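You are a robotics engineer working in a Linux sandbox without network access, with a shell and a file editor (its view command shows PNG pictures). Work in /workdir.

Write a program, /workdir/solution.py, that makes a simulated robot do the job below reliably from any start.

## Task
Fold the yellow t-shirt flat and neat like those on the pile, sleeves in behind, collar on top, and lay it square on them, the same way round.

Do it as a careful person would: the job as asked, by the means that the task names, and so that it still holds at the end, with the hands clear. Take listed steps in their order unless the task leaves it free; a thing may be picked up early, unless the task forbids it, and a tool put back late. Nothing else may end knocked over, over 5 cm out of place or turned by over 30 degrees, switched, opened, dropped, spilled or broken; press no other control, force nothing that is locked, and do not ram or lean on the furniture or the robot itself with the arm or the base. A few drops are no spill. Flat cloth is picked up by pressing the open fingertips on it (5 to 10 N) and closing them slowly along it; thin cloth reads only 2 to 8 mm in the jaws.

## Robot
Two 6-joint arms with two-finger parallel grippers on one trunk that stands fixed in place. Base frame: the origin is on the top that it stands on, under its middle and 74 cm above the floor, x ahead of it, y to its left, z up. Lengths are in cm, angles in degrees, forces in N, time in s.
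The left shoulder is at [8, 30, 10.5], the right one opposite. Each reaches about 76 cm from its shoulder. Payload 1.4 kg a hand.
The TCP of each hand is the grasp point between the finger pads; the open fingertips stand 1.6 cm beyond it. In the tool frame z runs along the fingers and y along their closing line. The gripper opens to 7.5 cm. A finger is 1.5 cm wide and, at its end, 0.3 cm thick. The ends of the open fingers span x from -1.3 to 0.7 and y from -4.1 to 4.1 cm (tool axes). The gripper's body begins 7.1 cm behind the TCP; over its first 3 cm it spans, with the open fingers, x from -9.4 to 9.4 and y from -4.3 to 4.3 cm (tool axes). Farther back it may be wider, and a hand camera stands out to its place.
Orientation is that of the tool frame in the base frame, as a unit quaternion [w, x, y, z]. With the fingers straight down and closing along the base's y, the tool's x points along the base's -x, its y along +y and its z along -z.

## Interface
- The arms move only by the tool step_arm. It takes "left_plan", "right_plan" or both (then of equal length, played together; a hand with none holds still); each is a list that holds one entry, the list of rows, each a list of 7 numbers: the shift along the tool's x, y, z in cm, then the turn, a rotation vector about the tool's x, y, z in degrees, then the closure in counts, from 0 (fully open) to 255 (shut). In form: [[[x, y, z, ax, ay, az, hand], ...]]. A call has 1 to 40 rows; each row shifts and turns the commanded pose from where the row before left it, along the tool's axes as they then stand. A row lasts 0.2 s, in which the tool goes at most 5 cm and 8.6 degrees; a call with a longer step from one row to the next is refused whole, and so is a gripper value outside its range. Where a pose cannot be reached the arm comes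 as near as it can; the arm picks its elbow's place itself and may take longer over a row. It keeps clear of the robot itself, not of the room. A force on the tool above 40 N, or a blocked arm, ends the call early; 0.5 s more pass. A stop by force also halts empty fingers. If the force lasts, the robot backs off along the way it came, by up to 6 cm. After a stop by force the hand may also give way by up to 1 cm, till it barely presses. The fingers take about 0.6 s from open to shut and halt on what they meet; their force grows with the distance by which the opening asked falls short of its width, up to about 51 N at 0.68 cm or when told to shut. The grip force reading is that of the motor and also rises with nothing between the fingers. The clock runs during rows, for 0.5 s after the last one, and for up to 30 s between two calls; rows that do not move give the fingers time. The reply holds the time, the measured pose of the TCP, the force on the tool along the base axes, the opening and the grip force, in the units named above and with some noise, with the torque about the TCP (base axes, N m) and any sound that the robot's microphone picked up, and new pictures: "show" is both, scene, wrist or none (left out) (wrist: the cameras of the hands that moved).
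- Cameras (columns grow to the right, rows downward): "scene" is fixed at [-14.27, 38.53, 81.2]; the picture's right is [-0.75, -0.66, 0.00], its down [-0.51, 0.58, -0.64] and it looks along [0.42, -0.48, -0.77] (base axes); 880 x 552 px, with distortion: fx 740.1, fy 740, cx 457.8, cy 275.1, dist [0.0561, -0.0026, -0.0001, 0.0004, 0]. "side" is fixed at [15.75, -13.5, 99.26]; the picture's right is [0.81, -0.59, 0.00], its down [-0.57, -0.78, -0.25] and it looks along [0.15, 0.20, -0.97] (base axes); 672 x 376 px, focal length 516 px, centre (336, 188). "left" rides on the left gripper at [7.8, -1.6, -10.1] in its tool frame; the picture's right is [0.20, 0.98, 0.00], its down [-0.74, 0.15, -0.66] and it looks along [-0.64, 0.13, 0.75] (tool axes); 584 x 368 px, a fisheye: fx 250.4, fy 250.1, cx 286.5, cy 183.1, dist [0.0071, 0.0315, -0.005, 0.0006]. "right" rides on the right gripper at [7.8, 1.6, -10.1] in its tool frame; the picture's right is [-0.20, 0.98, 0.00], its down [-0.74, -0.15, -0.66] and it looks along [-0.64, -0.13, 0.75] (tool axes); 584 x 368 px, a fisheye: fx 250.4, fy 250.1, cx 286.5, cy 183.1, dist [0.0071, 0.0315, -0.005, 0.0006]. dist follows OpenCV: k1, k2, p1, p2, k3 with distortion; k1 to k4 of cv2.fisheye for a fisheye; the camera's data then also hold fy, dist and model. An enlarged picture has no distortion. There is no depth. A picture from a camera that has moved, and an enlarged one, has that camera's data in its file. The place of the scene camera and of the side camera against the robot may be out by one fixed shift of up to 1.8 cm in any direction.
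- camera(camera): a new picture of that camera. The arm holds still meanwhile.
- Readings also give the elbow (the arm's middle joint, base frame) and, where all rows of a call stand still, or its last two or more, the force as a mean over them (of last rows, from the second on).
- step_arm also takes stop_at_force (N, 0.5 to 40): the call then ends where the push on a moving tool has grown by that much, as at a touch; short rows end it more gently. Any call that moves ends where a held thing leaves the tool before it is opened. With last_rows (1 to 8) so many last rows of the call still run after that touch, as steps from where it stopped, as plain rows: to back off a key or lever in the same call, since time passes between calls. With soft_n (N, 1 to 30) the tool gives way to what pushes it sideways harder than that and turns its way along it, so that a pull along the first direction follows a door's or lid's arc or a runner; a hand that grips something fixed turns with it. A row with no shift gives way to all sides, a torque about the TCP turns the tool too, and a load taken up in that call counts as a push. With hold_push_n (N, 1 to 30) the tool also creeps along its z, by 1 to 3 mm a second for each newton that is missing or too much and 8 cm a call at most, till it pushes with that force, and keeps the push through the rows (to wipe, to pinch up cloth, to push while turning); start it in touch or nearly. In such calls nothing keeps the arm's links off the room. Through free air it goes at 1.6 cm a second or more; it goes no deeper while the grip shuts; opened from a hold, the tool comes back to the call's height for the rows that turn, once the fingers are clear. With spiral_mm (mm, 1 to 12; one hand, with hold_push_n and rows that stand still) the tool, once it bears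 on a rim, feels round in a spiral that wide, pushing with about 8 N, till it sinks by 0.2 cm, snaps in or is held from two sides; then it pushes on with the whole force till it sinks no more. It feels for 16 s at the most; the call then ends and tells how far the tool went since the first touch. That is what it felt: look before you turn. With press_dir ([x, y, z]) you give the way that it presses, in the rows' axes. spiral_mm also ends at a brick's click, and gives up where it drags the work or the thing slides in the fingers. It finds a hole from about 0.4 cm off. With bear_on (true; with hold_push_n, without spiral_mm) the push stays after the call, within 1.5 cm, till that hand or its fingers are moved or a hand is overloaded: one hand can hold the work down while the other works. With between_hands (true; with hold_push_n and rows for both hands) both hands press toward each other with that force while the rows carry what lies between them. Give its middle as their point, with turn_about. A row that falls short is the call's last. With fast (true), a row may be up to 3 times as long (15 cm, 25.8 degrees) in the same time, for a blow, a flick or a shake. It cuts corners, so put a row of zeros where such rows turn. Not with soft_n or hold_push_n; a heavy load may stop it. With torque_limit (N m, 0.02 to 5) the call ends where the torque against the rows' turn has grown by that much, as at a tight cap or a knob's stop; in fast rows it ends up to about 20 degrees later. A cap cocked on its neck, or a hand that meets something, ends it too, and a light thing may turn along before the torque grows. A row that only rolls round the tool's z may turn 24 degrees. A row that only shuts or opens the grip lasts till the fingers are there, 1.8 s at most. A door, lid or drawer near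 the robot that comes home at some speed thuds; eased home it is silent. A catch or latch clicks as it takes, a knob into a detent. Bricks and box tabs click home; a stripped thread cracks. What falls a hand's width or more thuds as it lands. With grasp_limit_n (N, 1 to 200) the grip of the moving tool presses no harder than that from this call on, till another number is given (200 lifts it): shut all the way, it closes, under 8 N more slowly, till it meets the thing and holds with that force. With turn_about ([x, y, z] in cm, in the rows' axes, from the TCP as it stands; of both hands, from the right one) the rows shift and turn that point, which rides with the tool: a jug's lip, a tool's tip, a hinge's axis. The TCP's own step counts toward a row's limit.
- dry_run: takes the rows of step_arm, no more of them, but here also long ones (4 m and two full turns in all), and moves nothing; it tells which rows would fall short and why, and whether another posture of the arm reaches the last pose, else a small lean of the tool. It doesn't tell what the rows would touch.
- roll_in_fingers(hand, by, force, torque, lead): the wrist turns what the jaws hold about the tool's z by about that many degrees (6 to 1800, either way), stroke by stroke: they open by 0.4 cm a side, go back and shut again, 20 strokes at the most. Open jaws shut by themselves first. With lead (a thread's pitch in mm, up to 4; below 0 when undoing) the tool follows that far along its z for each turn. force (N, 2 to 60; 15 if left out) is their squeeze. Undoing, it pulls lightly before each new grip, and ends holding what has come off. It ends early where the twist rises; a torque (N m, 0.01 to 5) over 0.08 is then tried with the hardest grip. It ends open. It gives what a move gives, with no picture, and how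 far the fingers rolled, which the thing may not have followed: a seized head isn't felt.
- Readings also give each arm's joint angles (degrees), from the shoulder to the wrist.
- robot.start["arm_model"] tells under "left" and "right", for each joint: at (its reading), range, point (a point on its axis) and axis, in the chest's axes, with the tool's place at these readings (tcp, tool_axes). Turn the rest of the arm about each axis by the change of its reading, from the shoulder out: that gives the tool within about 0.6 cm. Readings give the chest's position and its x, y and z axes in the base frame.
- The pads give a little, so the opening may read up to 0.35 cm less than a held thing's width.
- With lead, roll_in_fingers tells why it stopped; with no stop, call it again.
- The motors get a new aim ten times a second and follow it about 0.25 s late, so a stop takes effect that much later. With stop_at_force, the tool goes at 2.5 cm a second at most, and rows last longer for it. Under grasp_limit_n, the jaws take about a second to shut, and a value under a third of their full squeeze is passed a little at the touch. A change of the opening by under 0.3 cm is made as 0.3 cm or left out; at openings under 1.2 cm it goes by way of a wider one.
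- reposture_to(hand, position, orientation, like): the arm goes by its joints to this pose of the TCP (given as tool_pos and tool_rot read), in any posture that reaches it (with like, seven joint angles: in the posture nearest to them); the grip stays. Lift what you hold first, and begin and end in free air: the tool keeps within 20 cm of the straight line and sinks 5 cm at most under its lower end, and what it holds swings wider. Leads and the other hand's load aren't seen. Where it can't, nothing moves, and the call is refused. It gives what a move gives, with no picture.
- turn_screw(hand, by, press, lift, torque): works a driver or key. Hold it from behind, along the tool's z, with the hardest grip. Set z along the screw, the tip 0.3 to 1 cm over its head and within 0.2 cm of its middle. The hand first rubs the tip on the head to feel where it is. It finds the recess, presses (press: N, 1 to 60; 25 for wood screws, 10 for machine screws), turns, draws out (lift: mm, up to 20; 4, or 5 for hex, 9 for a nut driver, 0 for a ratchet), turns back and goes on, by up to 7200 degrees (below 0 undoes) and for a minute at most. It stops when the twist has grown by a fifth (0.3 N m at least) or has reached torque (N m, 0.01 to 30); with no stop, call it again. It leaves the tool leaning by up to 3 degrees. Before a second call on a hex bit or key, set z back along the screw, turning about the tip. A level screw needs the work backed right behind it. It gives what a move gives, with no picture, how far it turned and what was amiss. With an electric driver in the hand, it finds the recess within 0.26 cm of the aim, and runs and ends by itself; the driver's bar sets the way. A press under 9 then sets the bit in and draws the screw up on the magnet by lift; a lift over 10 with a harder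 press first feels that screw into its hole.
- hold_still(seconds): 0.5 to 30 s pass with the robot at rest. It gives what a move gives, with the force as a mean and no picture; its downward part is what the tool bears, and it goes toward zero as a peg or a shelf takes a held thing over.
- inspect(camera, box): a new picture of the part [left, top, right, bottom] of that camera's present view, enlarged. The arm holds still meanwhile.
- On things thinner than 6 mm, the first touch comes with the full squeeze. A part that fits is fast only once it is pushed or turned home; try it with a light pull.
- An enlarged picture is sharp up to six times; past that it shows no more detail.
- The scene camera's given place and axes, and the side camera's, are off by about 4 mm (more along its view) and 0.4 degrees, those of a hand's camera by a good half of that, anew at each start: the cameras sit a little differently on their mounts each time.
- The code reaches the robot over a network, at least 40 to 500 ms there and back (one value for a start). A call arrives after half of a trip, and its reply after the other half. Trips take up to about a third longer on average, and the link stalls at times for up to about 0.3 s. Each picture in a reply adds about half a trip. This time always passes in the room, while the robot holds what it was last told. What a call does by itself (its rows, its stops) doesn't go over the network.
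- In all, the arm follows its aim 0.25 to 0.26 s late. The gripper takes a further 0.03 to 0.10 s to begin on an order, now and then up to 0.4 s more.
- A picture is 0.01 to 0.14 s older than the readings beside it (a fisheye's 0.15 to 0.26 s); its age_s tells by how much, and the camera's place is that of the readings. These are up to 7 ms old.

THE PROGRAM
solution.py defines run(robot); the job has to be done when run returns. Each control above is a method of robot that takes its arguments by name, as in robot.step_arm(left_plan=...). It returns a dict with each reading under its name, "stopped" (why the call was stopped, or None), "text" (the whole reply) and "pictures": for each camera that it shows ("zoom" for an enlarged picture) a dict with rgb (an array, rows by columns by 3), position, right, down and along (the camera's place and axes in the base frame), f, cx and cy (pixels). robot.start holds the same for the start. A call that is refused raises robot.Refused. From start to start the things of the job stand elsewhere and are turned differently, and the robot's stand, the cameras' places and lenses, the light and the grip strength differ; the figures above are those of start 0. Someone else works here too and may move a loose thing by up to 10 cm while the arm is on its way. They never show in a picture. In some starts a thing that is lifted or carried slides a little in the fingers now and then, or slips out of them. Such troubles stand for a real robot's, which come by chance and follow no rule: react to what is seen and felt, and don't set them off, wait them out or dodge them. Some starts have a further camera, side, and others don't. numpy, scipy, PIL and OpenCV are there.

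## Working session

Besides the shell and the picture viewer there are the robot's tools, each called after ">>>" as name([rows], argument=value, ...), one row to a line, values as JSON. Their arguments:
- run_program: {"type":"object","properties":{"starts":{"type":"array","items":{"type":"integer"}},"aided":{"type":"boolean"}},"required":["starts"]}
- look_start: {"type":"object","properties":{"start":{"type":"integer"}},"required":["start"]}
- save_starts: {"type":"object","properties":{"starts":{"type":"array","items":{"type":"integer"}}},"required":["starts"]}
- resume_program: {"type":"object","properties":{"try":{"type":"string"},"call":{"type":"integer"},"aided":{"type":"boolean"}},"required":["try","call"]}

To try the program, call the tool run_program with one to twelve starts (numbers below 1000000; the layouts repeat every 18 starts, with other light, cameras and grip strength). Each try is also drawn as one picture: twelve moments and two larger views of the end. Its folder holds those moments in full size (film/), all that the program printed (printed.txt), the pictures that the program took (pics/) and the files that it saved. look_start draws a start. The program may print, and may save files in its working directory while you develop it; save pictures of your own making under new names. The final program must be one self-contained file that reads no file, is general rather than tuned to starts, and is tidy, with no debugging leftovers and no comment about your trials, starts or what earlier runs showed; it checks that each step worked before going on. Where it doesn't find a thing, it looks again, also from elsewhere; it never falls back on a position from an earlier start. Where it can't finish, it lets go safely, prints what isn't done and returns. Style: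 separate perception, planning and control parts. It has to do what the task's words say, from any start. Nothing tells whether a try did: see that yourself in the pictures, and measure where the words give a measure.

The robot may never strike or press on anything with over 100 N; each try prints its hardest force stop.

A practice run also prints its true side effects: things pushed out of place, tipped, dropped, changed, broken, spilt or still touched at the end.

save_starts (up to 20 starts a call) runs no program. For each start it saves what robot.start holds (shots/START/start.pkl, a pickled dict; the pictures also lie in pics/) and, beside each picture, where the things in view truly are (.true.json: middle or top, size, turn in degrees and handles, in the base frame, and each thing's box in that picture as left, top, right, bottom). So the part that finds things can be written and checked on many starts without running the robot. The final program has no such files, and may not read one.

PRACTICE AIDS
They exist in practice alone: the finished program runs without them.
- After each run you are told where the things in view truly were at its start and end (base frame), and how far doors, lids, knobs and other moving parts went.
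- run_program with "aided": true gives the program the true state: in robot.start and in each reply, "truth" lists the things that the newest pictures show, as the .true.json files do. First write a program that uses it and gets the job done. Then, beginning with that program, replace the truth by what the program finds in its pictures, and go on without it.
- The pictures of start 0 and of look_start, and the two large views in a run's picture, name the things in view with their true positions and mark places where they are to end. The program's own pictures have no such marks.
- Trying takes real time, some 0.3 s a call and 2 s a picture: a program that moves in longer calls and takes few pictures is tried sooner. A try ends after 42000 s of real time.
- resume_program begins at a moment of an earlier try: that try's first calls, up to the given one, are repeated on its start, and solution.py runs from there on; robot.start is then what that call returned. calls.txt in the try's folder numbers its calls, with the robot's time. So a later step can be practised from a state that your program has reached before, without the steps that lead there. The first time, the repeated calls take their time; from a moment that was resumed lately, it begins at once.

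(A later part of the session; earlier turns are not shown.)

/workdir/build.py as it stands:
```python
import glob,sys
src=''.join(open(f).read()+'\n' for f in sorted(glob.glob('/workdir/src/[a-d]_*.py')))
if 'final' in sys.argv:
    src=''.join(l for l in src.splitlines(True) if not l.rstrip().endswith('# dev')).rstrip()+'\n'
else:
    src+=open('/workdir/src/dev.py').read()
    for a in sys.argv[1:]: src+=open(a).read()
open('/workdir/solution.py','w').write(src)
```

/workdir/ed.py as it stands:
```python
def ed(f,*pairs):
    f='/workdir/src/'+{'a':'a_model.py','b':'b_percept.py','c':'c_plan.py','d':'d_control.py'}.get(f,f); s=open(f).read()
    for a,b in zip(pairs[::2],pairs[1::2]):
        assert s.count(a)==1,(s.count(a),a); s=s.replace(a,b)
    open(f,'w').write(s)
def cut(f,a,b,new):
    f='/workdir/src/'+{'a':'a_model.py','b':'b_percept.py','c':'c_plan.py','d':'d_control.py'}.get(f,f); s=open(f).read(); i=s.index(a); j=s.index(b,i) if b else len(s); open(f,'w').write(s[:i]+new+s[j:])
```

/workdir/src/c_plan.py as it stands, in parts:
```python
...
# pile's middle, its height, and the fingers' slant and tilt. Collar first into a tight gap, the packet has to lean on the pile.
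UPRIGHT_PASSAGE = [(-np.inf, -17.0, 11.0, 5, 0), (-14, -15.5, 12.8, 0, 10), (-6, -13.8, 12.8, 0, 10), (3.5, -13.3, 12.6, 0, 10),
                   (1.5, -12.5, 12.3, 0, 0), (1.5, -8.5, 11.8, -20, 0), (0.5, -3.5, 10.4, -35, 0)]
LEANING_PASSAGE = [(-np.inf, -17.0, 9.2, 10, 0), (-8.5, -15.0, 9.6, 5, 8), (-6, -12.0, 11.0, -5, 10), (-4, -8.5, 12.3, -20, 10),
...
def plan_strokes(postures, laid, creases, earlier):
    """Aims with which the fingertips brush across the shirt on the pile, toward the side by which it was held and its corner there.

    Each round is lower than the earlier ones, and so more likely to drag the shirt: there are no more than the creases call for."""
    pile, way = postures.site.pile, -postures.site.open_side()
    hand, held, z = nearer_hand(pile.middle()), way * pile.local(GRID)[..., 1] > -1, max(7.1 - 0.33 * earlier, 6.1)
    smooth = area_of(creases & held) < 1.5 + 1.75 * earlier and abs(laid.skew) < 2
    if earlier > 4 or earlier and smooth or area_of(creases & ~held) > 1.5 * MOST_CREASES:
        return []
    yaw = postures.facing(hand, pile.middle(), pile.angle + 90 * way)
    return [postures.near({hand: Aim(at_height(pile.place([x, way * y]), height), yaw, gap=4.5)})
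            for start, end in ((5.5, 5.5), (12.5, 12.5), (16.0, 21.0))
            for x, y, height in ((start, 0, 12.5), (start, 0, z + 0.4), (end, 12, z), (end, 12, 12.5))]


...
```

```bash
cd /workdir && sed -n 1,340p src/d_control.py
```

```text
# ======================================================================================
# Control
# ======================================================================================

ROW_SECONDS = 0.2
BOTH_LAYERS = 0.265  # The least opening of a hand that has pinched up front and back of the shirt.
ALL_LAYERS = 0.86  # The opening of a hand that holds the packet; the deeper its bite, the more it reads.


class Interrupted(Exception):
    """A motion ended early or a grip failed; the step has to be planned anew."""


class FellShort(Interrupted):
    """An arm could not follow its rows all the way."""


class Unfinished(Exception):
    """The job cannot be finished."""


class Arms:
    """Turns legs into rows for step_arm and keeps track of what was commanded."""

    def __init__(self, robot):
        self.robot, self.reading = robot, robot.start
        chest = np.array(robot.start["chest position"])
        self.chains = {hand: Chain(hand, robot.start["arm_model"][hand], chest) for hand in HANDS}
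        self.sent, self.aim, self.astray, self.reach = {}, {}, set(), np.inf
        for hand in HANDS:
            self._adopt(hand)

    def rot(self, hand):
        return matrix_of(self.reading[hand + "_tool_rot"])

    def tip(self, hand):
        return self.reading[hand + "_tool_pos"] + self.rot(hand) @ TIP_IN_TOOL

    def width(self, hand):
        return self.reading[hand + "_width"]

    def holds(self, hand):
        return self.aim[hand].gap == 0 and 0.08 < self.width(hand) < 3.5

    def balls(self):
        return np.concatenate([np.c_[chain.balls(self.tip(hand), self.rot(hand)), chain.radii]
                               for hand, chain in self.chains.items()])

    def _adopt(self, hand):
        """Takes the measured pose as the commanded one, much as the robot does after a stop."""
        self.sent[hand] = np.array(self.reading[hand + "_tool_pos"]), self.rot(hand)
        self.aim[hand] = aim_at(self.chains[hand], self.tip(hand), self.rot(hand), self.width(hand) if self.width(hand) > 2.5 else 0.0)

    def realign(self, hand):
        """In free air: makes the robot's command for a hand that was stopped the same again as the one kept here."""
        pos, rot = self.sent[hand]
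        try:
            self.reading = self.robot.reposture_to(hand=hand, position=pos.tolist(), like=list(self.reading[hand + "_joint angles"]),
                                                   orientation=np.roll(Rotation.from_matrix(rot).as_quat(), 1).tolist())
            self.astray.discard(hand)
            log("NOTE realigned", hand, self.tip(hand) - self.aim[hand].pos)  # dev
        except self.robot.Refused:
            self._adopt(hand)

    def _between(self, hand, leg, shares):
        return between(self.chains[hand], self.aim[hand].vector(), leg.aims.get(hand, self.aim[hand]).vector(), shares, leg.swing)

    def _row(self, hand, aim, rot):
        pos, before = self.sent[hand]
        spin = Rotation.from_matrix(before.T @ rot).as_rotvec(degrees=True)
        spin *= min(1.0, 25.0 / max(length(spin), 1e-9))
        rot = before @ Rotation.from_rotvec(spin, degrees=True).as_matrix()
        self.sent[hand] = aim[:3] - rot @ TIP_IN_TOOL, rot
        shift = before.T @ (self.sent[hand][0] - pos)
        return [round(float(v), 4) for v in (*shift, *spin)] + [int(np.clip(round(255 * (1 - aim[6] / FULL_GAP)), 0, 255))]

    def _rows(self, leg, hands):
        probe = np.linspace(0, 1, 17)
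        rows_needed = np.full(len(probe) - 1, leg.seconds / ROW_SECONDS / (len(probe) - 1))
        for hand in hands:
            aims = self._between(hand, leg, probe)
            rots = Rotation.from_matrix(orient(self.chains[hand], aims)[0])
            spin = np.degrees((rots[:-1].inv() * rots[1:]).magnitude()) / 20
            travel = length(np.diff(aims[:, :3], axis=0)) / (leg.speed * ROW_SECONDS)
            rows_needed = np.maximum(rows_needed, np.maximum(spin, travel))
        total = np.r_[0, np.cumsum(rows_needed)]
        shares = np.interp(np.linspace(0, total[-1], int(np.ceil(total[-1] - 1e-6)) + 1)[1:], total, probe)
        rows = {}
        for hand in hands:
            chain, aims = self.chains[hand], self._between(hand, leg, shares)
            rots = orient(chain, aims)[0]
            foremost = np.nan_to_num(chain.balls(aims[:, :3], rots)[..., 0] + chain.radii).max(1)
            if foremost.max() > self.reach + 0.5: log("NOTE held back", foremost.max() - self.reach - 0.5)  # dev
            aims[:, 0] -= np.maximum(foremost - self.reach - 0.5, 0)
            rows[hand] = [self._row(hand, aim, rot) for aim, rot in zip(aims, rots)]
            self.aim[hand] = leg.aims.get(hand, self.aim[hand])
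        return rows

    def move(self, *legs):
        hands = [hand for hand in HANDS if any(hand in leg.aims for leg in legs)]
        parts = [self._rows(leg, hands) for leg in legs]
        rows = {hand: [row for part in parts for row in part[hand]] for hand in hands}
        for first in range(0, len(rows[hands[0]]), 40):
            plans = {hand + "_plan": [rows[hand][first:first + 40]] for hand in hands}
            steps = np.array(list(plans.values()))
            fast = bool(length(steps[..., :3]).max() > 4.95 or length(steps[..., 3:6]).max() > 8.5)
            t0, s0 = time.time(), self.reading["time"]  # dev
            try:
                self.reading = self.robot.step_arm(fast=fast, **plans)
            except self.robot.Refused as refusal:
                self.reading = {**self.reading, "stopped": f"refused: {refusal}"}
            log(f"t={self.reading['time']} rows {steps.shape[2]} sim {self.reading['time']-s0:.1f} real {time.time()-t0:.0f}", self.reading["stopped"] or "", *[l for l in self.reading["text"].split("\n") if not l.startswith(("left_", "right_", "chest", "time")) and "joints allow" not in l])  # dev
            for h in hands: log("   ", h, "aim", self.aim[h].vector(), "err", self.tip(h) - self.aim[h].pos, "w", self.width(h), "F", self.reading[h + "_wrist_force"])  # dev
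            log_truth(self.reading)  # dev
            stop = self.reading["stopped"]
            if stop or "out of reach" in self.reading["text"]:
                self.astray.update(hands)
                for hand in hands:
                    self._adopt(hand)
                raise Interrupted(stop) if stop and "near the robot's body" not in stop else FellShort("a pose was out of reach")


class Eyes:
    """Takes pictures. Plan views come from the fixed cameras, the steepest first."""

    def __init__(self, robot, arms):
        self.robot, self.arms = robot, arms
        views = {name: View(picture) for name, picture in robot.start["pictures"].items() if name not in HANDS}
        self.shifts = {name: camera_shift(views[name]) for name in sorted(views, key=lambda name: views[name].axes[2, 2])}
        self.fixed = [View(robot.start["pictures"][name], shift) for name, shift in self.shifts.items()]
        self.on_hands = {hand: self.view(hand).moved(arms.tip(hand), arms.rot(hand).T, 0.0) for hand in HANDS}

    def view(self, camera):
        reply = self.robot.camera(camera=camera)
        log_truth(reply); log_picture(camera, reply)  # dev
        view = View(reply["pictures"][camera], self.shifts.get(camera, 0.0))
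        if camera in HANDS:
            view.block(self.arms.tip(camera) + (SHUT_FINGERS - TIP_IN_TOOL) @ self.arms.rot(camera).T)
        return view

    def plan(self, z):
        return PlanView([self.view(camera) for camera in self.shifts], self.arms.balls(), z)


class Moves:
    """The motions that the job is made of."""

    def __init__(self, arms, eyes, postures):
        self.arms, self.eyes, self.postures = arms, eyes, postures
        self.resting, self.released, self.thin_grips = postures.resting(eyes.fixed), [], 0
        log("NOTE resting", [aim.pos for aim in self.resting.values()])  # dev

    def _way_clear(self, hand):
        """A small step away from the arm's foot, for a hand that was stopped near it, or else from the other hand if that is close."""
        out = self.arms.aim[hand].pos[:2] - self.arms.chains[hand].foot
        if hand in self.arms.astray and length(out) < 17:
            return unit(out)
        line = SIDE[hand] * (self.arms.aim["left"].pos - self.arms.aim["right"].pos)[:2]
        return 0.6 * unit(line) * (length(line) < 22)

    def _releasing(self, hands, drift=(0.0, 0.0)):
        """Legs that open the hands and raise them, drifting off the cloth."""
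        def shifted(times, up):
            return {hand: aim.to(aim.pos + times * at_height(drift + self._way_clear(hand), 0.6) + up * UP, gap=max(aim.gap, 3.5))
                    for hand, aim in self.arms.aim.items() if hand in hands}

        return [Leg(shifted(1, 0), seconds=0.4), Leg(shifted(2, 1)), Leg(self.postures.near(shifted(2, 6)), 30)]

    def travel(self, aims, before=(), after=()):
        """Takes the empty hands through free air to the aims, with other legs before and after; tries again where they fall short."""
        for _ in range(3):
            starts = dict(self.arms.aim)
            for leg in before:
                starts.update(leg.aims)
            try:
                return self.arms.move(*before, *self.postures.route(starts, aims), *after)
            except FellShort:
                before = self._releasing(aims)
        raise Interrupted("a hand does not get where it should")

    def rest(self, hands=HANDS, before=()):
        """Takes the hands aside, out of the cameras' way."""
        aims = {hand: self.resting[hand] for hand in hands}
        if before or any(length(self.arms.aim[hand].vector() - aims[hand].vector()) > 0 for hand in hands):
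            self.travel(aims, before)
        for hand in hands:
            if hand in self.arms.astray or length(self.arms.tip(hand) - aims[hand].pos) > 2.2:
                self.arms.realign(hand)

    def look_from(self, aims):
        (hand,) = aims
        self.travel(aims, after=[Leg(aims, seconds=0.4)])
        return self.eyes.view(hand)

    def look_down(self, lookout):
        """A picture from high up. The hand always gets there from the same side, since the joints have some play."""
        ((hand, aim),) = lookout.items()
        before = between(self.arms.chains[hand], self.resting[hand].vector(), aim.vector(), np.array([0.85]), True)
        self.travel({hand: Aim.of(before[0])}, after=[Leg(lookout), Leg(lookout, seconds=0.4)])
        return self.eyes.view(hand)

    def _check_grip(self, hands):
        if not all(self.arms.holds(hand) for hand in hands):
            raise Interrupted("a hand holds no cloth")

    def _track(self, frame, outline, part, shift):
        """The shirt's frame as it lies now, judged by a part of its rim that should have moved by about this shift."""
        plan = self.eyes.plan(outline.z)
        if on_grid(grown(plan.seen, -1.5), outline.rim[part] + shift).sum() * RIM_STEP < 25:
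            log("NOTE blind")  # dev
            return Frame(frame.origin + shift, frame.angle)
        now = find_shirt(plan, self.postures.site.table)
        found = now and follow(frame, outline, part, now, shift)
        keep(plan, now, text="track " + (f"{found.origin - frame.origin} {found.angle - frame.angle:.1f} for {shift}" if found else "lost"))  # dev
        if not found:
            raise Interrupted("the shirt has been moved")
        return found

    def _approach(self, aims, clear):
        """Brings the open hands just above the aims."""
        high = {hand: aim.raised(clear) for hand, aim in aims.items()}
        self.travel(self.postures.splayed(high)[1] if len(high) == 2 else high,
                    after=[Leg({hand: aim.raised(2.5) for hand, aim in aims.items()}, 25)])

    def _pinch(self, aims, clear=7.0):
        """Presses the open fingertips on the cloth, closes them along it and lifts it a little."""
        self._approach(aims, clear)
        down = {hand: self.postures.pressing(hand, aim) for hand, aim in aims.items()}
        shut = {hand: aim.to(gap=0.0) for hand, aim in down.items()}
        try:
            self.arms.move(Leg(down, seconds=0.8), Leg(down), Leg(shut), Leg(shut),
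                           Leg({hand: aim.raised(3.0, gap=0.0) for hand, aim in aims.items()}, seconds=0.4))
        except Interrupted as stop:
            for hand in aims:
                if hand in str(stop) and "force" in str(stop):
                    self.postures.ease[hand] = min(self.postures.ease[hand] + 0.4, 0.8)
            raise
        self._check_grip(aims)

    def _let_go(self, hands, drift=(0.0, 0.0)):
        self.released = [self.arms.aim[hand].pos[:2] for hand in hands]
        self.rest(hands, self._releasing(hands, drift))

    def drag_out(self, aims):
        """Lets the shirt hang from one hand and lays it down at full length."""
        self._pinch(aims, 12.0)
        (hand,) = aims
        side, chain, site = SIDE[hand], self.arms.chains[hand], self.postures.site

        def at(y, z):
            place = np.array([site.centre[0] - 3, y, z])
            return {hand: Aim(place, chain.bearing(place))}

        start, end = np.clip([-side * 19, side * 23], site.lane[0] + 2, site.lane[1] - 2)
        self.arms.move(Leg(at(0.5 * aims[hand].pos[1], 35)), Leg(at(start, 57)), Leg(at(start, 50)), Leg(at(start, 57)),
                       Leg(at(end - side * 8, 18), 35), Leg(at(end, 3), 35))
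        self._check_grip(aims)
        self._let_go(aims)

    def _stretch(self, aims, taut):
        """Takes the shirt in both hands, lifts it and, unless it lay taut between them, moves them apart until it pulls.

        Returns a function that gives the aims of the hands, so far apart, at any x and z."""
        self._pinch(aims)
        if taut and min(map(self.arms.width, HANDS)) < BOTH_LAYERS:
            self.thin_grips += 1
            raise Interrupted("a hand holds only one layer")
        line = aims["left"].pos - aims["right"].pos
        turn = wrapped(90 - angle_of(line))
        yaws = {hand: aim.yaw + turn for hand, aim in aims.items()}
        swing = at_height(turned(line[:2], 0.2 * turn) - line[:2], 0.0) / 2
        lifted = {hand: aim.to(aim.pos + 12 * UP + SIDE[hand] * (swing - unit(line)), gap=0.0) for hand, aim in aims.items()}
        span, spare = length(line) - 2, -3.0 if taut else 3.0
        legs = [Leg(self.postures.near(lifted)), Leg(self.postures.abreast(span, spare, yaws, 33, 41))]
        while True:
            span += 5
            self.arms.move(*legs, Leg(self.postures.abreast(span, spare, yaws, 33, 41)))
            self._check_grip(HANDS)
            reached, legs = self.arms.tip("left")[1] - self.arms.tip("right")[1], []
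            if span - reached > 3 or span > 54:
                return partial(self.postures.abreast, reached - 0.3 * (span - reached), spare, yaws)
            if taut:
                return partial(self.postures.abreast, span, spare, yaws)

    def spread(self, aims, taut=False):
        """Shakes the shirt out between both hands and draws it over the table's edge toward the robot."""
        hands_at, site = self._stretch(aims, taut), self.postures.site
        out = min(site.front + 7.5, site.reach - 2.5)
        path = 2 * [(33, 33, 45), (33, 42, 45)] + [(out, 38, 35), (out, 31, 25), (out - 22, 15, 30), (19, 4, 25), (15, 1.5, 15)]
        self.arms.move(*(Leg(hands_at(x, z), speed) for x, z, speed in path))
        self._check_grip(HANDS)
        self._let_go(HANDS, (-0.8, 0.0))

    def flip(self, flip, outline, frame):
        """Takes an edge of the shirt in both hands and lays it over."""
        self._pinch(flip.aims)
        *arc, opened, beyond = flip.course(self.postures, self._track(frame, outline, flip.still, flip.drag()))[1]
        self.arms.move(*(Leg(stop, 13) for stop in arc))
        self._check_grip(HANDS)
        self.rest(before=[Leg(opened, 10, 0.4), Leg(beyond, 10), Leg(self.postures.near({hand: aim.raised(7.0) for hand, aim in beyond.items()}), 30)])

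    def shove(self, starts, ends):
        """Slides the shirt along by pressing the open fingertips of one or both hands on it."""
        self._approach({hand: aim.raised(3.5) for hand, aim in starts.items()}, 7.0)
        turn = max(abs(end.yaw - starts[hand].yaw) for hand, end in ends.items())
        self.arms.move(Leg(starts, seconds=1.0))
        goals = {hand: self.arms.tip(hand) + end.pos - starts[hand].pos for hand, end in ends.items()}
        self.arms.move(Leg(ends, 12, max(turn / 50, 0.6)))
        ends = {hand: end.to(end.pos + at_height(np.clip(goals[hand] - self.arms.tip(hand), -3, 3), 0.0)) for hand, end in ends.items()}
        self.arms.move(Leg(ends, 6, 0.4), *(Leg({hand: end.to(goals[hand] + up * UP) for hand, end in ends.items()}, 20) for up in (1.0, 7.0)))

    def _feel_for_table(self, hand, aim):
        """Lowers the hand by little steps, and returns how far above this aim it meets the table."""
        for up in np.arange(1.4, -2.0, -0.6):
            self.arms.move(Leg({hand: aim.raised(up)}, 2.5))
            if self.arms.tip(hand)[2] - self.arms.aim[hand].pos[2] > 1.3:
                break
        return self.arms.tip(hand)[2] - aim.pos[2]

    def _scoop(self, turnover, packet):
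        """Slides a finger under the packet's outer side and takes it by all its layers. Returns how far above its aim it met the table."""
        hand, start = turnover.hand, turnover.scoop(packet)[0]
        self.travel({hand: start.raised(8.0)}, after=[Leg({hand: start.raised(3.0)}, 12)])
        log("NOTE packet", [*packet.origin, packet.angle, packet.length, packet.width, turnover.way]); peek(self, hand, "before")  # dev
        table = self._feel_for_table(hand, start)
        log("NOTE z0", table + 0.2)  # dev
        for deeper in (0.0, 2.0):
            _, inside, shut = turnover.scoop(packet, deeper)
            under = {hand: inside.raised(table + 0.2)}
            self.arms.move(Leg({hand: start.raised(table + 0.2)}, 4), Leg(under, 6), Leg(under), Leg({hand: shut}, seconds=0.8), Leg({hand: shut}))
            if self.arms.width(hand) > ALL_LAYERS - 0.15:
                break
            log("NOTE shallow", self.arms.width(hand))  # dev
            start = inside
        self._check_grip([hand])
        peek(self, hand, "shut")  # dev
        return table

    def turn_over(self, turnover, packet, aside):
```

```bash
cd /workdir && sed -n 340,660p src/d_control.py
```

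```text
    def turn_over(self, turnover, packet, aside):
        """Turns the packet over onto the pile, and returns where that now stands. A deeper bite leaves less cloth behind the hand."""
        hand, arc = turnover.hand, partial(turnover.arc, packet, up=max(self._scoop(turnover, packet), 0))
        aside -= turnover.way * np.clip(11 * (self.arms.width(hand) - ALL_LAYERS), -1.6, 1.2)
        for aims in arc(aside)[1:3]:
            self.arms.move(*(Leg({hand: aim}, 11) for aim in aims))
            self._check_grip([hand])
            peek(self, hand, "stands" if aims[-1].pos[2] > 9 else "down")  # dev
        pile = self.postures.site.pile
        slide = turnover.way * pile_slide(PlanView([self.eyes.view(hand)], [], PILE_RIM_HEIGHT), pile, turnover.way)
        log("NOTE slide", slide)  # dev
        *_, lay, leave = arc(aside + slide)
        self.arms.move(Leg({hand: lay[-1].raised(0.3 * abs(slide))}, 6), *(Leg({hand: aim}, 11, 0.6) for aim in leave))
        self.released = []
        return Frame(pile.place([0, slide]), pile.angle)

    def stroke(self, stops):
        self.travel(stops[0], after=[Leg(stop, 14) for stop in stops[1:]])

    def put_down(self):
        """After a mishap: lays whatever hangs in the hands in the middle of the table, and clears them."""
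        released = self.released
        for _ in range(3):
            try:
                held = [hand for hand in HANDS if self.arms.holds(hand) and self.arms.tip(hand)[2] > 7]
                idle = [hand for hand in HANDS if hand not in held]
                if idle:
                    self._let_go(idle)
                    self.released = released
                if held:
                    centre = self.postures.site.centre
                    aims = {hand: Aim(at_height(centre + [-2, SIDE[hand] * 14], 4.0), SIDE[hand] * -20.0) for hand in held}
                    high = {hand: aim.to(at_height(aim.pos, max(self.arms.tip(hand)[2], 25.0))) for hand, aim in aims.items()}
                    self.arms.move(*self.postures.route(self.arms.aim, high), Leg(aims, 30))
                    self._let_go(held)
                return
            except Interrupted:
                continue


class Job:
    """The steps of the job. Each looks first, acts only if the shirt lies as it should, and returns the next step."""

    MOST_STEPS = 140
    MOST_WEAR = 15  # Spreading shifts the shirt's front and back against each other, until it hangs from one hand again.

    def __init__(self, robot):
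        self.arms = Arms(robot)
        self.eyes = Eyes(robot, self.arms)
        self.edges = find_table(self.eyes.plan(0.0))
        self.postures = Postures(self.arms.chains, Site(self.edges))
        self.moves = Moves(self.arms, self.eyes, self.postures)
        self.rng = np.random.default_rng(0)
        self.pile = self.lookout = self.correction = self.direction = self.packet = self.turnover = None
        self.trim = np.zeros(3)  # Shift and turn, in the pile's frame, against the errors of earlier lays.
        self.fold_trims = {side: np.zeros(2) for side in (1, -1)}  # The same for the ends of either side's first fold.
        self.steps_left = self.MOST_STEPS
        self.repeats = self.misses = self.stalls = self.wear = self.restarts = self.fetches = 0

    def work(self):
        step = self.survey
        step = first_step(self) or step  # dev
        while step:
            if self.steps_left == 0:
                raise Unfinished("the shirt did not come to lie neatly on the pile")
            self.steps_left -= 1
            log("STEP", step.__name__, self.arms.reading["time"]); check_cap(self, step)  # dev
            try:
                following, self.misses = step(), 0
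            except Interrupted:
                log("TROUBLE", sys.exc_info()[1])  # dev
                self.moves.put_down()
                following, self.misses = step, self.misses + 1
            step, self.repeats = following, self.repeats + 1 if following == step else 0

    def _note_pile(self, frame):
        self.pile = Slab(frame.origin, frame.angle)
        self.postures.site = Site(self.edges, self.pile)
        self.arms.reach = self.postures.site.reach

    def _sight_pile(self, guess):
        """Looks for the pile with the hands' cameras, first at a rough placing of it, till one has it in full view."""
        sweep = [Frame(self.arms.chains[hand].foot + 17 * heading(SIDE[hand] * bearing), SIDE[hand] * bearing)
                 for bearing in (55, 15, 100, -30) for hand in HANDS]
        tries = 0
        while guess or sweep:
            guess = guess or sweep.pop(0)
            self.lookout = self.postures.lookout(self.eyes.on_hands, Slab(guess.origin, guess.angle))
            view = self.moves.look_down(self.lookout)
            plan = PlanView([view], [], PILE_RIM_HEIGHT)
            found = find_pile(plan)
            if found: keep_pile(plan, found)  # dev
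            if found and found.fit.mean() > 0.4 and on_grid(plan.seen, found.place(FOLDED.points)).mean() > 0.95 - 0.1 * tries:
                return view, found
            guess, tries = (found, tries + 1) if tries < 3 else (None, 0)
        raise Unfinished("the pile was not found")

    def _locate_pile(self, guess):
        """Notes where the pile lies for the fingers, how the view from the lookout has to be corrected, and how far the top surely goes."""
        view, found = self._sight_pile(guess)
        self._note_pile(found)
        for _ in range(2):
            guess = self.pile
            plan = PlanView([self.moves.look_from(self.postures.close_look(guess, PILE_RIM_HEIGHT))], [], PILE_RIM_HEIGHT)
            self._note_pile(relocate(guess, pile_outline(plan)) or guess)
            keep_pile(plan, self.pile)  # dev
            if length(self.pile.middle() - guess.middle()) < 2:
                break
        self.correction = camera_error(view, self.pile)
        log("NOTE correction", self.correction)  # dev
        _, right, left = find_table(PlanView([view.corrected(self.correction)], [], 0.0))
        self.edges = self.edges[0], min(self.edges[1], right + 5), max(self.edges[2], left - 5)
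        self._note_pile(self.pile)
        log("NOTE flanks", self.postures.site.flanks, right, left)  # dev
        self.moves.rest()

    def _find_shirt(self, z):
        """The shirt's outline. Where the fixed cameras show too little of it, the hands' cameras look too."""
        site, plan = self.postures.site, self.eyes.plan(z)
        outline = find_shirt(plan, site.table)
        places = [self.pile.middle(), site.centre, site.centre + [-5, 35], site.centre - [5, 35]]
        while places and (outline is None or outline.sure.mean() < 0.6):
            if outline:
                places.sort(key=lambda place: length(outline.rim[~outline.sure] - place).mean())
            plan.add(self.moves.look_down(self.postures.lookout(self.eyes.on_hands, self.pile.moved(places.pop(0), 90.0))), [])
            self.moves.rest()
            outline = find_shirt(plan, site.table)
        if outline is None or outline.sure.sum() < 20:
            raise Unfinished("the yellow shirt was not found on the table")
        self.plan = plan  # dev
        return outline

    def _sight_packet(self, guess):
        """The packet, located in the same way as the pile, if it lies near this guess; else None."""
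        for _ in range(2):
            plan = PlanView([self.moves.look_from(self.postures.close_look(guess, PACKET_RIM_HEIGHT))], [], PACKET_RIM_HEIGHT)
            found = relocate(guess, find_shirt(plan, guess.outside(GRID) < 10))
            keep(plan, find_shirt(plan, guess.outside(GRID) < 10), slab=found, text="close", also=guess, box=around(np.clip(guess.middle(), (-1, -66), (46, 66)))); local_truth()  # dev
            if found is None or length(found.middle() - guess.middle()) < 3:
                break
            guess = found
        return found

    def _passes(self, flaw):
        """Whether to go on with work of this flaw. The demand eases with each new beginning, and ends when no other is possible."""
        log("NOTE flaw", round(float(flaw), 2))  # dev
        return flaw <= (1 + 0.15 * self.restarts if self.steps_left > 14 else 3)

    def _begin_anew(self):
        self.restarts, self.wear = self.restarts + 1, np.inf
        self.moves.rest()
        return self.open_up

    def _drag_out(self, aims):
        self.moves.drag_out(aims)
        self.stalls = self.wear = 0

    def _shove(self, stages, staying=None):
        """Slides the shirt on the table by the hands' aims before and after, if there are any. Tells whether that was done."""
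        if not stages or self.repeats > 5:
            return False
        self.moves.shove(*({hand: self.postures.pressing(hand, aim) for hand, aim in aims.items()} for aims in stages))
        self.direction += np.mean([end.yaw - stages[0][hand].yaw for hand, end in stages[1].items()])
        if staying not in stages[0]:
            self.moves.rest(list(stages[0]))
        return True

    def survey(self):
        """Finds the table's edges, the pile, and where the hands can best wait."""
        self.moves.rest()
        self.edges = find_table(self.eyes.plan(0.0))
        self._locate_pile(find_pile(self.eyes.plan(PILE_RIM_HEIGHT))
                          or find_pile(PlanView([self.eyes.view(hand) for hand in HANDS], [], PILE_RIM_HEIGHT)))
        self.moves.resting = self.postures.resting(self.eyes.fixed)
        self.moves.rest()
        log("NOTE resting", [aim.pos for aim in self.moves.resting.values()])  # dev
        log("site", self.postures.site.front, self.postures.site.lane, self.pile)  # dev
        return self.open_up

    def open_up(self):
        """One move toward a shirt that lies open. The last one lays it face down, with its near side folded onto its back."""
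        outline = self._find_shirt(0.4)
        site, match, depth = self.postures.site, recognise(outline), min(3.0 + self.misses, 5.0)
        note = f" {match and round(match.score)} A{area_of(outline.mask):.0f} P{area_of(outline.printed):.0f} w{self.wear} t{self.arms.reading['time']:.0f}"  # dev
        line = open_fold_line(outline, match, site, self.fold_trims) if match and self.misses < 3 and self.wear < self.MOST_WEAR + 4 else None
        inset = min(1.9 + 0.5 * max(self.misses, self.moves.thin_grips), 2.9)
        aims = line is not None and self.postures.share(line_grasps(line, inset))
        if aims:
            keep(self.plan, outline, match, line_grasps(line, inset), "fold" + note)  # dev
            across = (aims["left"].pos - aims["right"].pos)[:2]
            flap_ahead = (line[0] - match.place(OPEN.middle)) @ turned(across, -90) > 0
            self.moves.spread(aims, taut=True)
            self.direction, self.stalls, self.wear = 90.0 * np.sign(across @ heading(match.angle)), 0, self.wear + 2
            return self.fold_far_side if flap_ahead and print_area(outline, match) > 2.5 else self.open_up
        self.stalls, choices = self.stalls + 1 if match else 0, []
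        if self.wear >= self.MOST_WEAR:
            self.moves.released = []
        if match:
            pick = sleeve_grasps if self.wear >= self.MOST_WEAR else side_grasps if self.stalls % 3 else shoulder_grasps
            choices = pick(outline, match, site, depth)
        tag = pick.__name__[:-7] if choices else "corner"  # dev
        chance = partial(self.rng.normal, 0, np.clip(0.5 * (self.repeats - 7), 0.5, 4))
        choices += corner_grasps(outline, site, self.moves.released, depth, chance)
        possible = list(itertools.islice(filter(None, map(self.postures.share, choices)), max(self.misses, 1)))
        aims = possible[-1] if possible else plan_fetch(self.postures, outline, self.pile)
        if not aims:
            raise Unfinished("the yellow shirt lies out of reach")
        keep(self.plan, outline, match, [Grasp(a.pos[:2], a.yaw + 90, a.gap) for a in aims.values()], tag + note)  # dev
        if len(aims) == 2:
            self.moves.spread(aims)
            self.wear += 3 if match else 1
        else:
            self._drag_out(aims)
        return self.open_up

    def fold_far_side(self):
        """Folds the far side and sleeve onto the shirt's back, which leaves a strip."""
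        outline = self._find_shirt(0.4)
        match = recognise(outline)
        keep(self.plan, outline, match, text="first")  # dev
        if not match or abs(wrapped(match.angle - self.direction)) > 30 or print_area(outline, match) > 2.5:
            return self.open_up
        errors, flaw = near_side_faults(outline, match, self.postures.site)
        if self.repeats == 0:
            self.fold_trims[far_side(match)] = np.clip(self.fold_trims[far_side(match)] - 0.6 * errors, -1.5, 1.5)
        if not self._passes(flaw):
            return self.open_up
        goal = place_for_side_flip(match, self.postures.site)
        log("NOTE tip", match.place(np.array(SLEEVE_TIP) * [1, far_side(match)]), match.angle, goal)  # dev
        if goal:
            return self.fold_far_side if self._shove(plan_slide(self.postures, match, goal, 6.0)) else self.open_up
        flip = self.misses < 3 and self._passes(far_side_flaw(match)) and plan_side_flip(self.postures, outline, match)
        if not flip:
            return self.open_up
        self.moves.flip(flip, outline, match)
        return self.fold_hem

    def fold_hem(self):
        """Folds the strip's hem onto its shoulders, which leaves a packet."""
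        outline = self._find_shirt(1.0)
        strip = fit_slab(outline, self.direction)
        keep(self.plan, outline, slab=strip, text="strip")  # dev
        if self.misses > 3 or not self._passes(strip.flaw(SHIRT_LENGTH, PACKET_WIDTH, self.postures.site.fold_shift())):
            return self._begin_anew()
        flip = plan_hem_flip(self.postures, outline, strip)
        if flip:
            self.moves.flip(flip, outline, strip)
            return self.check_packet
        goal = place_for_hem_flip(self.postures, outline, strip)
        return self.fold_hem if self._shove(goal and plan_slide(self.postures, strip, goal, 4.0)) else self._begin_anew()

    def check_packet(self):
        """Checks the packet's shape, and looks at the pile again, since it may have been moved."""
        self.moves.rest()
        outline = self._find_shirt(PACKET_RIM_HEIGHT)
        self.packet = fit_slab(outline, self.direction)
        keep(self.plan, outline, slab=self.packet, text="packet")  # dev
        if self.pile.outside(self.packet.middle()) < 0:
            return self.check_pile
        flaw = self.packet.flaw(PACKET_LENGTH, PACKET_WIDTH, self.postures.site.fold_shift())
        if not self._passes(flaw) or print_area(outline, self.packet) > 20:
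            return self._begin_anew()
        self._locate_pile(self.pile)
        self.turnover = plan_turnover(self.postures, self.trim[0], self.trim[2])
        if self.turnover is None:
            raise Unfinished("the shirt is folded, but there is no room beside the pile to turn it onto it")
        log("NOTE turnover", (self.turnover.roll, self.turnover.slant, self.turnover.skew, self.turnover.offset))  # dev
        return self.carry

    def carry(self):
        """Slides the packet beside the pile, turns it face up and lays it on the pile."""
        packet = self.packet if self.repeats == 0 else self.misses < 3 and self._sight_packet(self.packet)
        if not packet:
            return self.check_packet
        berth, self.packet, self.direction = self.turnover.berth(packet), packet, packet.angle
        log("NOTE berth", berth.local(packet.middle()) - [packet.length / 2, 0], wrapped(packet.angle - berth.angle))  # dev
        if self.repeats and berth.distance(packet) < 1.4 + 0.3 * self.repeats:
            self._note_pile(self.moves.turn_over(self.turnover, packet, self.trim[1]))
            return self.check_pile
        self.packet, stages = plan_carry(self.postures, packet, berth)
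        return self.carry if self._shove(stages, self.turnover.hand) else self._begin_anew()

    def check_pile(self):
        """Smooths the shirt on the pile, checks that it lies neat and square, and takes it off again if not. None ends the job."""
        view = self.moves.look_down(self.lookout).corrected(self.correction)
        plan = PlanView([view], [], PILE_HEIGHT + PACKET_RIM_HEIGHT)
        outline = find_shirt(plan, self.pile.outside(GRID) < 16, folded=True)
        if outline is None:
            return self._begin_anew()
        self._note_pile(moved_pile(PlanView([view], [], PILE_RIM_HEIGHT), self.pile) or self.pile)
        laid = fit_slab(outline, self.pile.angle)
        creases = find_creases(plan, outline, laid)
        flaw = laid_flaw(plan, outline, creases, laid, self.pile)
        keep_laid(plan, outline, laid, self.pile); log("NOTE edges", self.pile.edge_errors(outline.rim), "creases", area_of(creases), "flaw", round(flaw, 2)); peek(self.moves, *self.lookout, "laid")  # dev
        strokes = self.pile.distance(laid) < 3.3 and plan_strokes(self.postures, laid, creases, self.repeats)
        if strokes:
            self.moves.stroke(strokes)
            return self.check_pile
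        if flaw <= min(1 + 0.1 * self.fetches, 1.2):
            return None
        aims = self.steps_left > 45 and plan_fetch(self.postures, outline, self.pile)
        if not aims:
            raise Unfinished("the shirt lies on the pile, but not neat and square")
        if self.misses == 0:
            error = np.r_[self.pile.local(laid.middle()) - FOLDED.middle, wrapped(laid.angle - self.pile.angle)]
            self.trim, self.fetches = np.clip(self.trim - 0.5 * error, (-2, -2, -6), (2, 2, 6)), self.fetches + 1
        check_cap(self, self.open_up, 0)  # dev
        self._drag_out(aims)
        return self.open_up


def run(robot):
    cv2.setNumThreads(1)
    log_truth(robot.start)  # dev
    job = Job(robot)
    try:
        job.work()
    except Unfinished as reason:
        print(f"Not done: {reason}.")
        job.moves.put_down()
```

```bash
cd /workdir && cat > tmp/e.py <<'E'
from ed import *
ed('c',
"(-6, -13.8, 12.8, 0, 10), (3.5, -13.3, 12.6, 0, 10),\n                   (1.5, -12.5, 12.3, 0, 0), (1.5, -8.5, 11.8, -20, 0), (0.5, -3.5, 10.4, -35, 0)]",
"(-6, -13.8, 12.8, 0, 10), (3, -13.3, 12.6, 0, 10),\n                   (1.1, -12.5, 12.3, 0, 0), (1.1, -8.5, 11.8, -20, 0), (0.3, -3.5, 10.4, -35, 0)]",
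"and abs(laid.skew) < 2\n", "and abs(laid.skew) < 1.8 + 0.25 * earlier\n",
"(end, 12, z), (end, 12, 12.5))]", "(end, 12, z), (end, 10, 12.5))]")
E
python tmp/e.py; python build.py; cat fake.py | head -80; ls runs | tail -30
```

```text
"""Kinematic stand-in: fake.py START scenario,scenario,...  (one scenario per release)"""
import pickle,sys,os,numpy as np, importlib.util, cv2
from scipy.spatial.transform import Rotation as Rot
import glob,json
def truth(i):
    T=[json.load(open(f)) for f in glob.glob(f'/workdir/shots/{i}/pics/*.true.json')]
    return [t for j in T for t in (j if isinstance(j,list) else j.get('things',j))]
class Done(BaseException): pass
class Fake:
    class Refused(Exception): pass
    def __init__(s,i,m,scen):
        s.start=pickle.load(open(f'/workdir/shots/{i}/start.pkl','rb')); s.s=dict(s.start); s.start['truth']=truth(i); s.m=m; s.scen=scen; s.k=0; s.shut=False; s.i=i
        s.ch={h:m.Chain(h,s.start['arm_model'][h],np.array(s.start['chest position'])) for h in m.HANDS}
    def low(s,h,P,rows):
        s.held=getattr(s,'held',{})
        for p,r in zip(P,rows):
            if r[6]==255 and p[2]<4: s.held[h]=True
            elif r[6]<200 and s.held.get(h): s.held[h]=False; s.rel=True
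        if P[:,2].max()<1 and all(r[6]==0 for r in rows) and len(rows)>2:
            turn=-sum(r[5] for r in rows); print('shove',h,s.p0.round(),P[-1].round(),round(turn))
            if hasattr(s,'pose') and (h=='left' or not s.both): c,a=s.pose; s.pose=P[-1,:2]+s.m.turned(c-s.p0[:2],turn/1.08),a+turn/1.08
        return bool(s.held.get(h))
    def step_arm(s,**k):
        m=s.m; B={}; s.both='left_plan' in k and 'right_plan' in k
        n=max(len(k[h+'_plan'][0]) for h in m.HANDS if h+'_plan' in k)
        for h in m.HANDS:
            rows=k[h+'_plan'][0] if h+'_plan' in k else [[0]*7]*n; assert len(rows)==n<=40
            q=s.s[h+'_tool_rot'];R=Rot.from_quat(list(q[1:])+[q[0]]);p=np.array(s.s[h+'_tool_pos']); P=[];Rs=[]
            f=3 if k.get('fast') else 1; s.p0=p+R.apply(m.TIP_IN_TOOL)
            for r in rows:
                assert np.linalg.norm(r[:3])<=5*f and np.linalg.norm(r[3:6])<=8.6*f,r
                p=p+R.apply(r[:3]);R=R*Rot.from_rotvec(r[3:6],degrees=True); P.append(p+R.apply(m.TIP_IN_TOOL)); Rs.append(R.as_matrix())
            P,Rs=np.array(P),np.array(Rs); c=s.ch[h]; B[h]=c.balls(P,Rs); sl=c.slack(P,Rs); cl=c.clearance(B[h])
            if sl.min()<0: print('t',s.s['time'],h,'REACH',P[sl.argmin()].round(),sl.min().round())
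            if np.nanmin(cl)<1: print('t',s.s['time'],h,'STAND',P[np.nanargmin(cl)].round(),np.nanmin(cl).round(1))
            if np.nanmax(B[h][...,0]+c.radii)>56: print('t',s.s['time'],h,'WALL',np.nanmax(B[h][...,0]+c.radii).round(1))
            if h+'_plan' in k:
                q=R.as_quat(); s.s[h+'_tool_rot']=[q[3],*q[:3]]; s.s[h+'_tool_pos']=list(p); s.s[h+'_width']=max(.8*s.low(h,P,rows),7.5*(1-r[6]/255))
        d=(np.linalg.norm(B['left'][:,:,None]-B['right'][:,None],axis=-1)-c.radii-c.radii[:,None]).min((1,2))
        if np.nanmin(d)<1: print('t',s.s['time'],'ARMS row',np.nanargmin(d),np.nanmin(d).round(1))
        if getattr(s,'rel',0): s.k+=1; s.rel=False
        s.s['time']=round(s.s['time']+.2*n+.6,1)
        return dict(s.s)
    def hold_still(s,seconds): return dict(s.s)
    def camera(s,camera):
        m=s.m
        if s.k>=len(s.scen): raise Done
        sc=s.scen[s.k]; pic=dict(s.s['pictures'][camera])
        if camera in m.HANDS:
            g=m.SIDE[camera]; R=m.matrix_of(s.s[camera+'_tool_rot']); A=np.array([[.2*g,.98,0],[-.74,.15*g,-.66],[-.64,.13*g,.75]])@R.T
            pic.update(position=s.s[camera+'_tool_pos']+R@[7.8,-1.6*g,-10.1],right=A[0],down=A[1],along=A[2]); v=m.View(pic)
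            px=np.moveaxis(np.indices(pic['rgb'].shape[:2])[::-1],0,-1).astype(float)
            side=s.camera('side')['pictures']['side']; im=m.sampled(side['rgb'],m.View(side).project(m.at_height(v.on_plane(px,0),0))); im[im.max(-1)==0]=(80,120,170)
            t=[t for t in s.start['truth'] if 'teal' in t['name']][0]; a=t['yaw']-90; pile=m.Slab(np.array(t['centre'][:2])-11.45*m.heading(a),a)
            P=pile.local(v.on_plane(px,2.5)); o=m.FOLDED.outside(P); im[o<6]=(80,120,170); im[o<0]=(40,130,125); im[m.length(P-m.PRINT)<3.5]=(220,220,220)
            if sc=='pack':
                c,a=s.pose; Q=m.turned(v.on_plane(px,1.6)-c,-a)+m.OPEN.middle; y=m.Colours(im).warm; im[y]=(80,120,170); im[(m.FOLDED.outside(Q)<0)&(Q[...,0]<22.3)]=(210,170,40)
            if sc=='piled': P=pile.local(v.on_plane(px,5.5)); im[m.FOLDED.outside(P)<0]=(210,170,40); im[m.length(P-m.PRINT)<3.5]=(220,220,220)
            pic['rgb']=im
        elif sc!='heap':
            im=pic['rgb'].copy(); v=m.View(pic); rng=np.random.default_rng(s.i*100+s.k)
            poly=lambda P,c: cv2.fillPoly(im,[np.rint(v.project(m.at_height(P,0))*16).astype(np.int32)],c,shift=4)
            poly([[10,-33],[44,-33],[44,30],[10,30],[10,19],[6.5,19],[6.5,-19],[10,-19]],(80,120,170))
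            if sc.endswith('.npz'):
                z=np.load(sc); H,W=im.shape[:2]; P=v.on_plane(np.moveaxis(np.indices((H,W))[::-1],0,-1).astype(float),0.4); im=m.on_grid(z['rgb'],P)
            else:
                if sc in('up','down'): a=(90 if s.i%2 else -90)+rng.uniform(-25,25); c=np.array([28,-3])+rng.uniform(-2,2,2)
                else:
                    if not hasattr(s,'pose'): s.pose=np.array([24,-2.])+rng.uniform(-1,1,2),(90 if s.i%2 else -90)+rng.uniform(-3,3)
                    c,a=s.pose
                T=lambda P: c+m.turned(np.array(P)-m.OPEN.middle,a); P=m.OPEN.points.copy()
                if sc=='first': g=np.sign(a); P[:,1]=g*np.minimum(g*P[:,1],9.5)
                if sc in('strip','pack'): P[:,1]=np.clip(P[:,1],-9.5,9.5)
                if sc=='pack': P[:,0]=np.minimum(P[:,0],22)
                if sc!='piled': poly(T(P),(210,170,40))
                if sc=='up': poly(T([[12,0],[20,4],[20,-4]]),(220,220,220))
            pic['rgb']=im
        return dict(pictures={camera:pic},text='',stopped=None,truth=s.start['truth'])
    def inspect(s,camera,box): return dict(s.s,pictures={'zoom':s.camera(camera)['pictures'][camera]})
if __name__=='__main__':
058_start425
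058_start427
059_start430
059_start431
059_start432
059_start433
059_start434
059_start435
059_start436
059_start437
059_start438
059_start439
059_start440
059_start441
060_start454
060_start455
060_start456
060_start457
060_start458
060_start459
060_start460
060_start461
060_start462
060_start463
060_start464
060_start465
062_start459
063_start459
064_start459
065_start459
```

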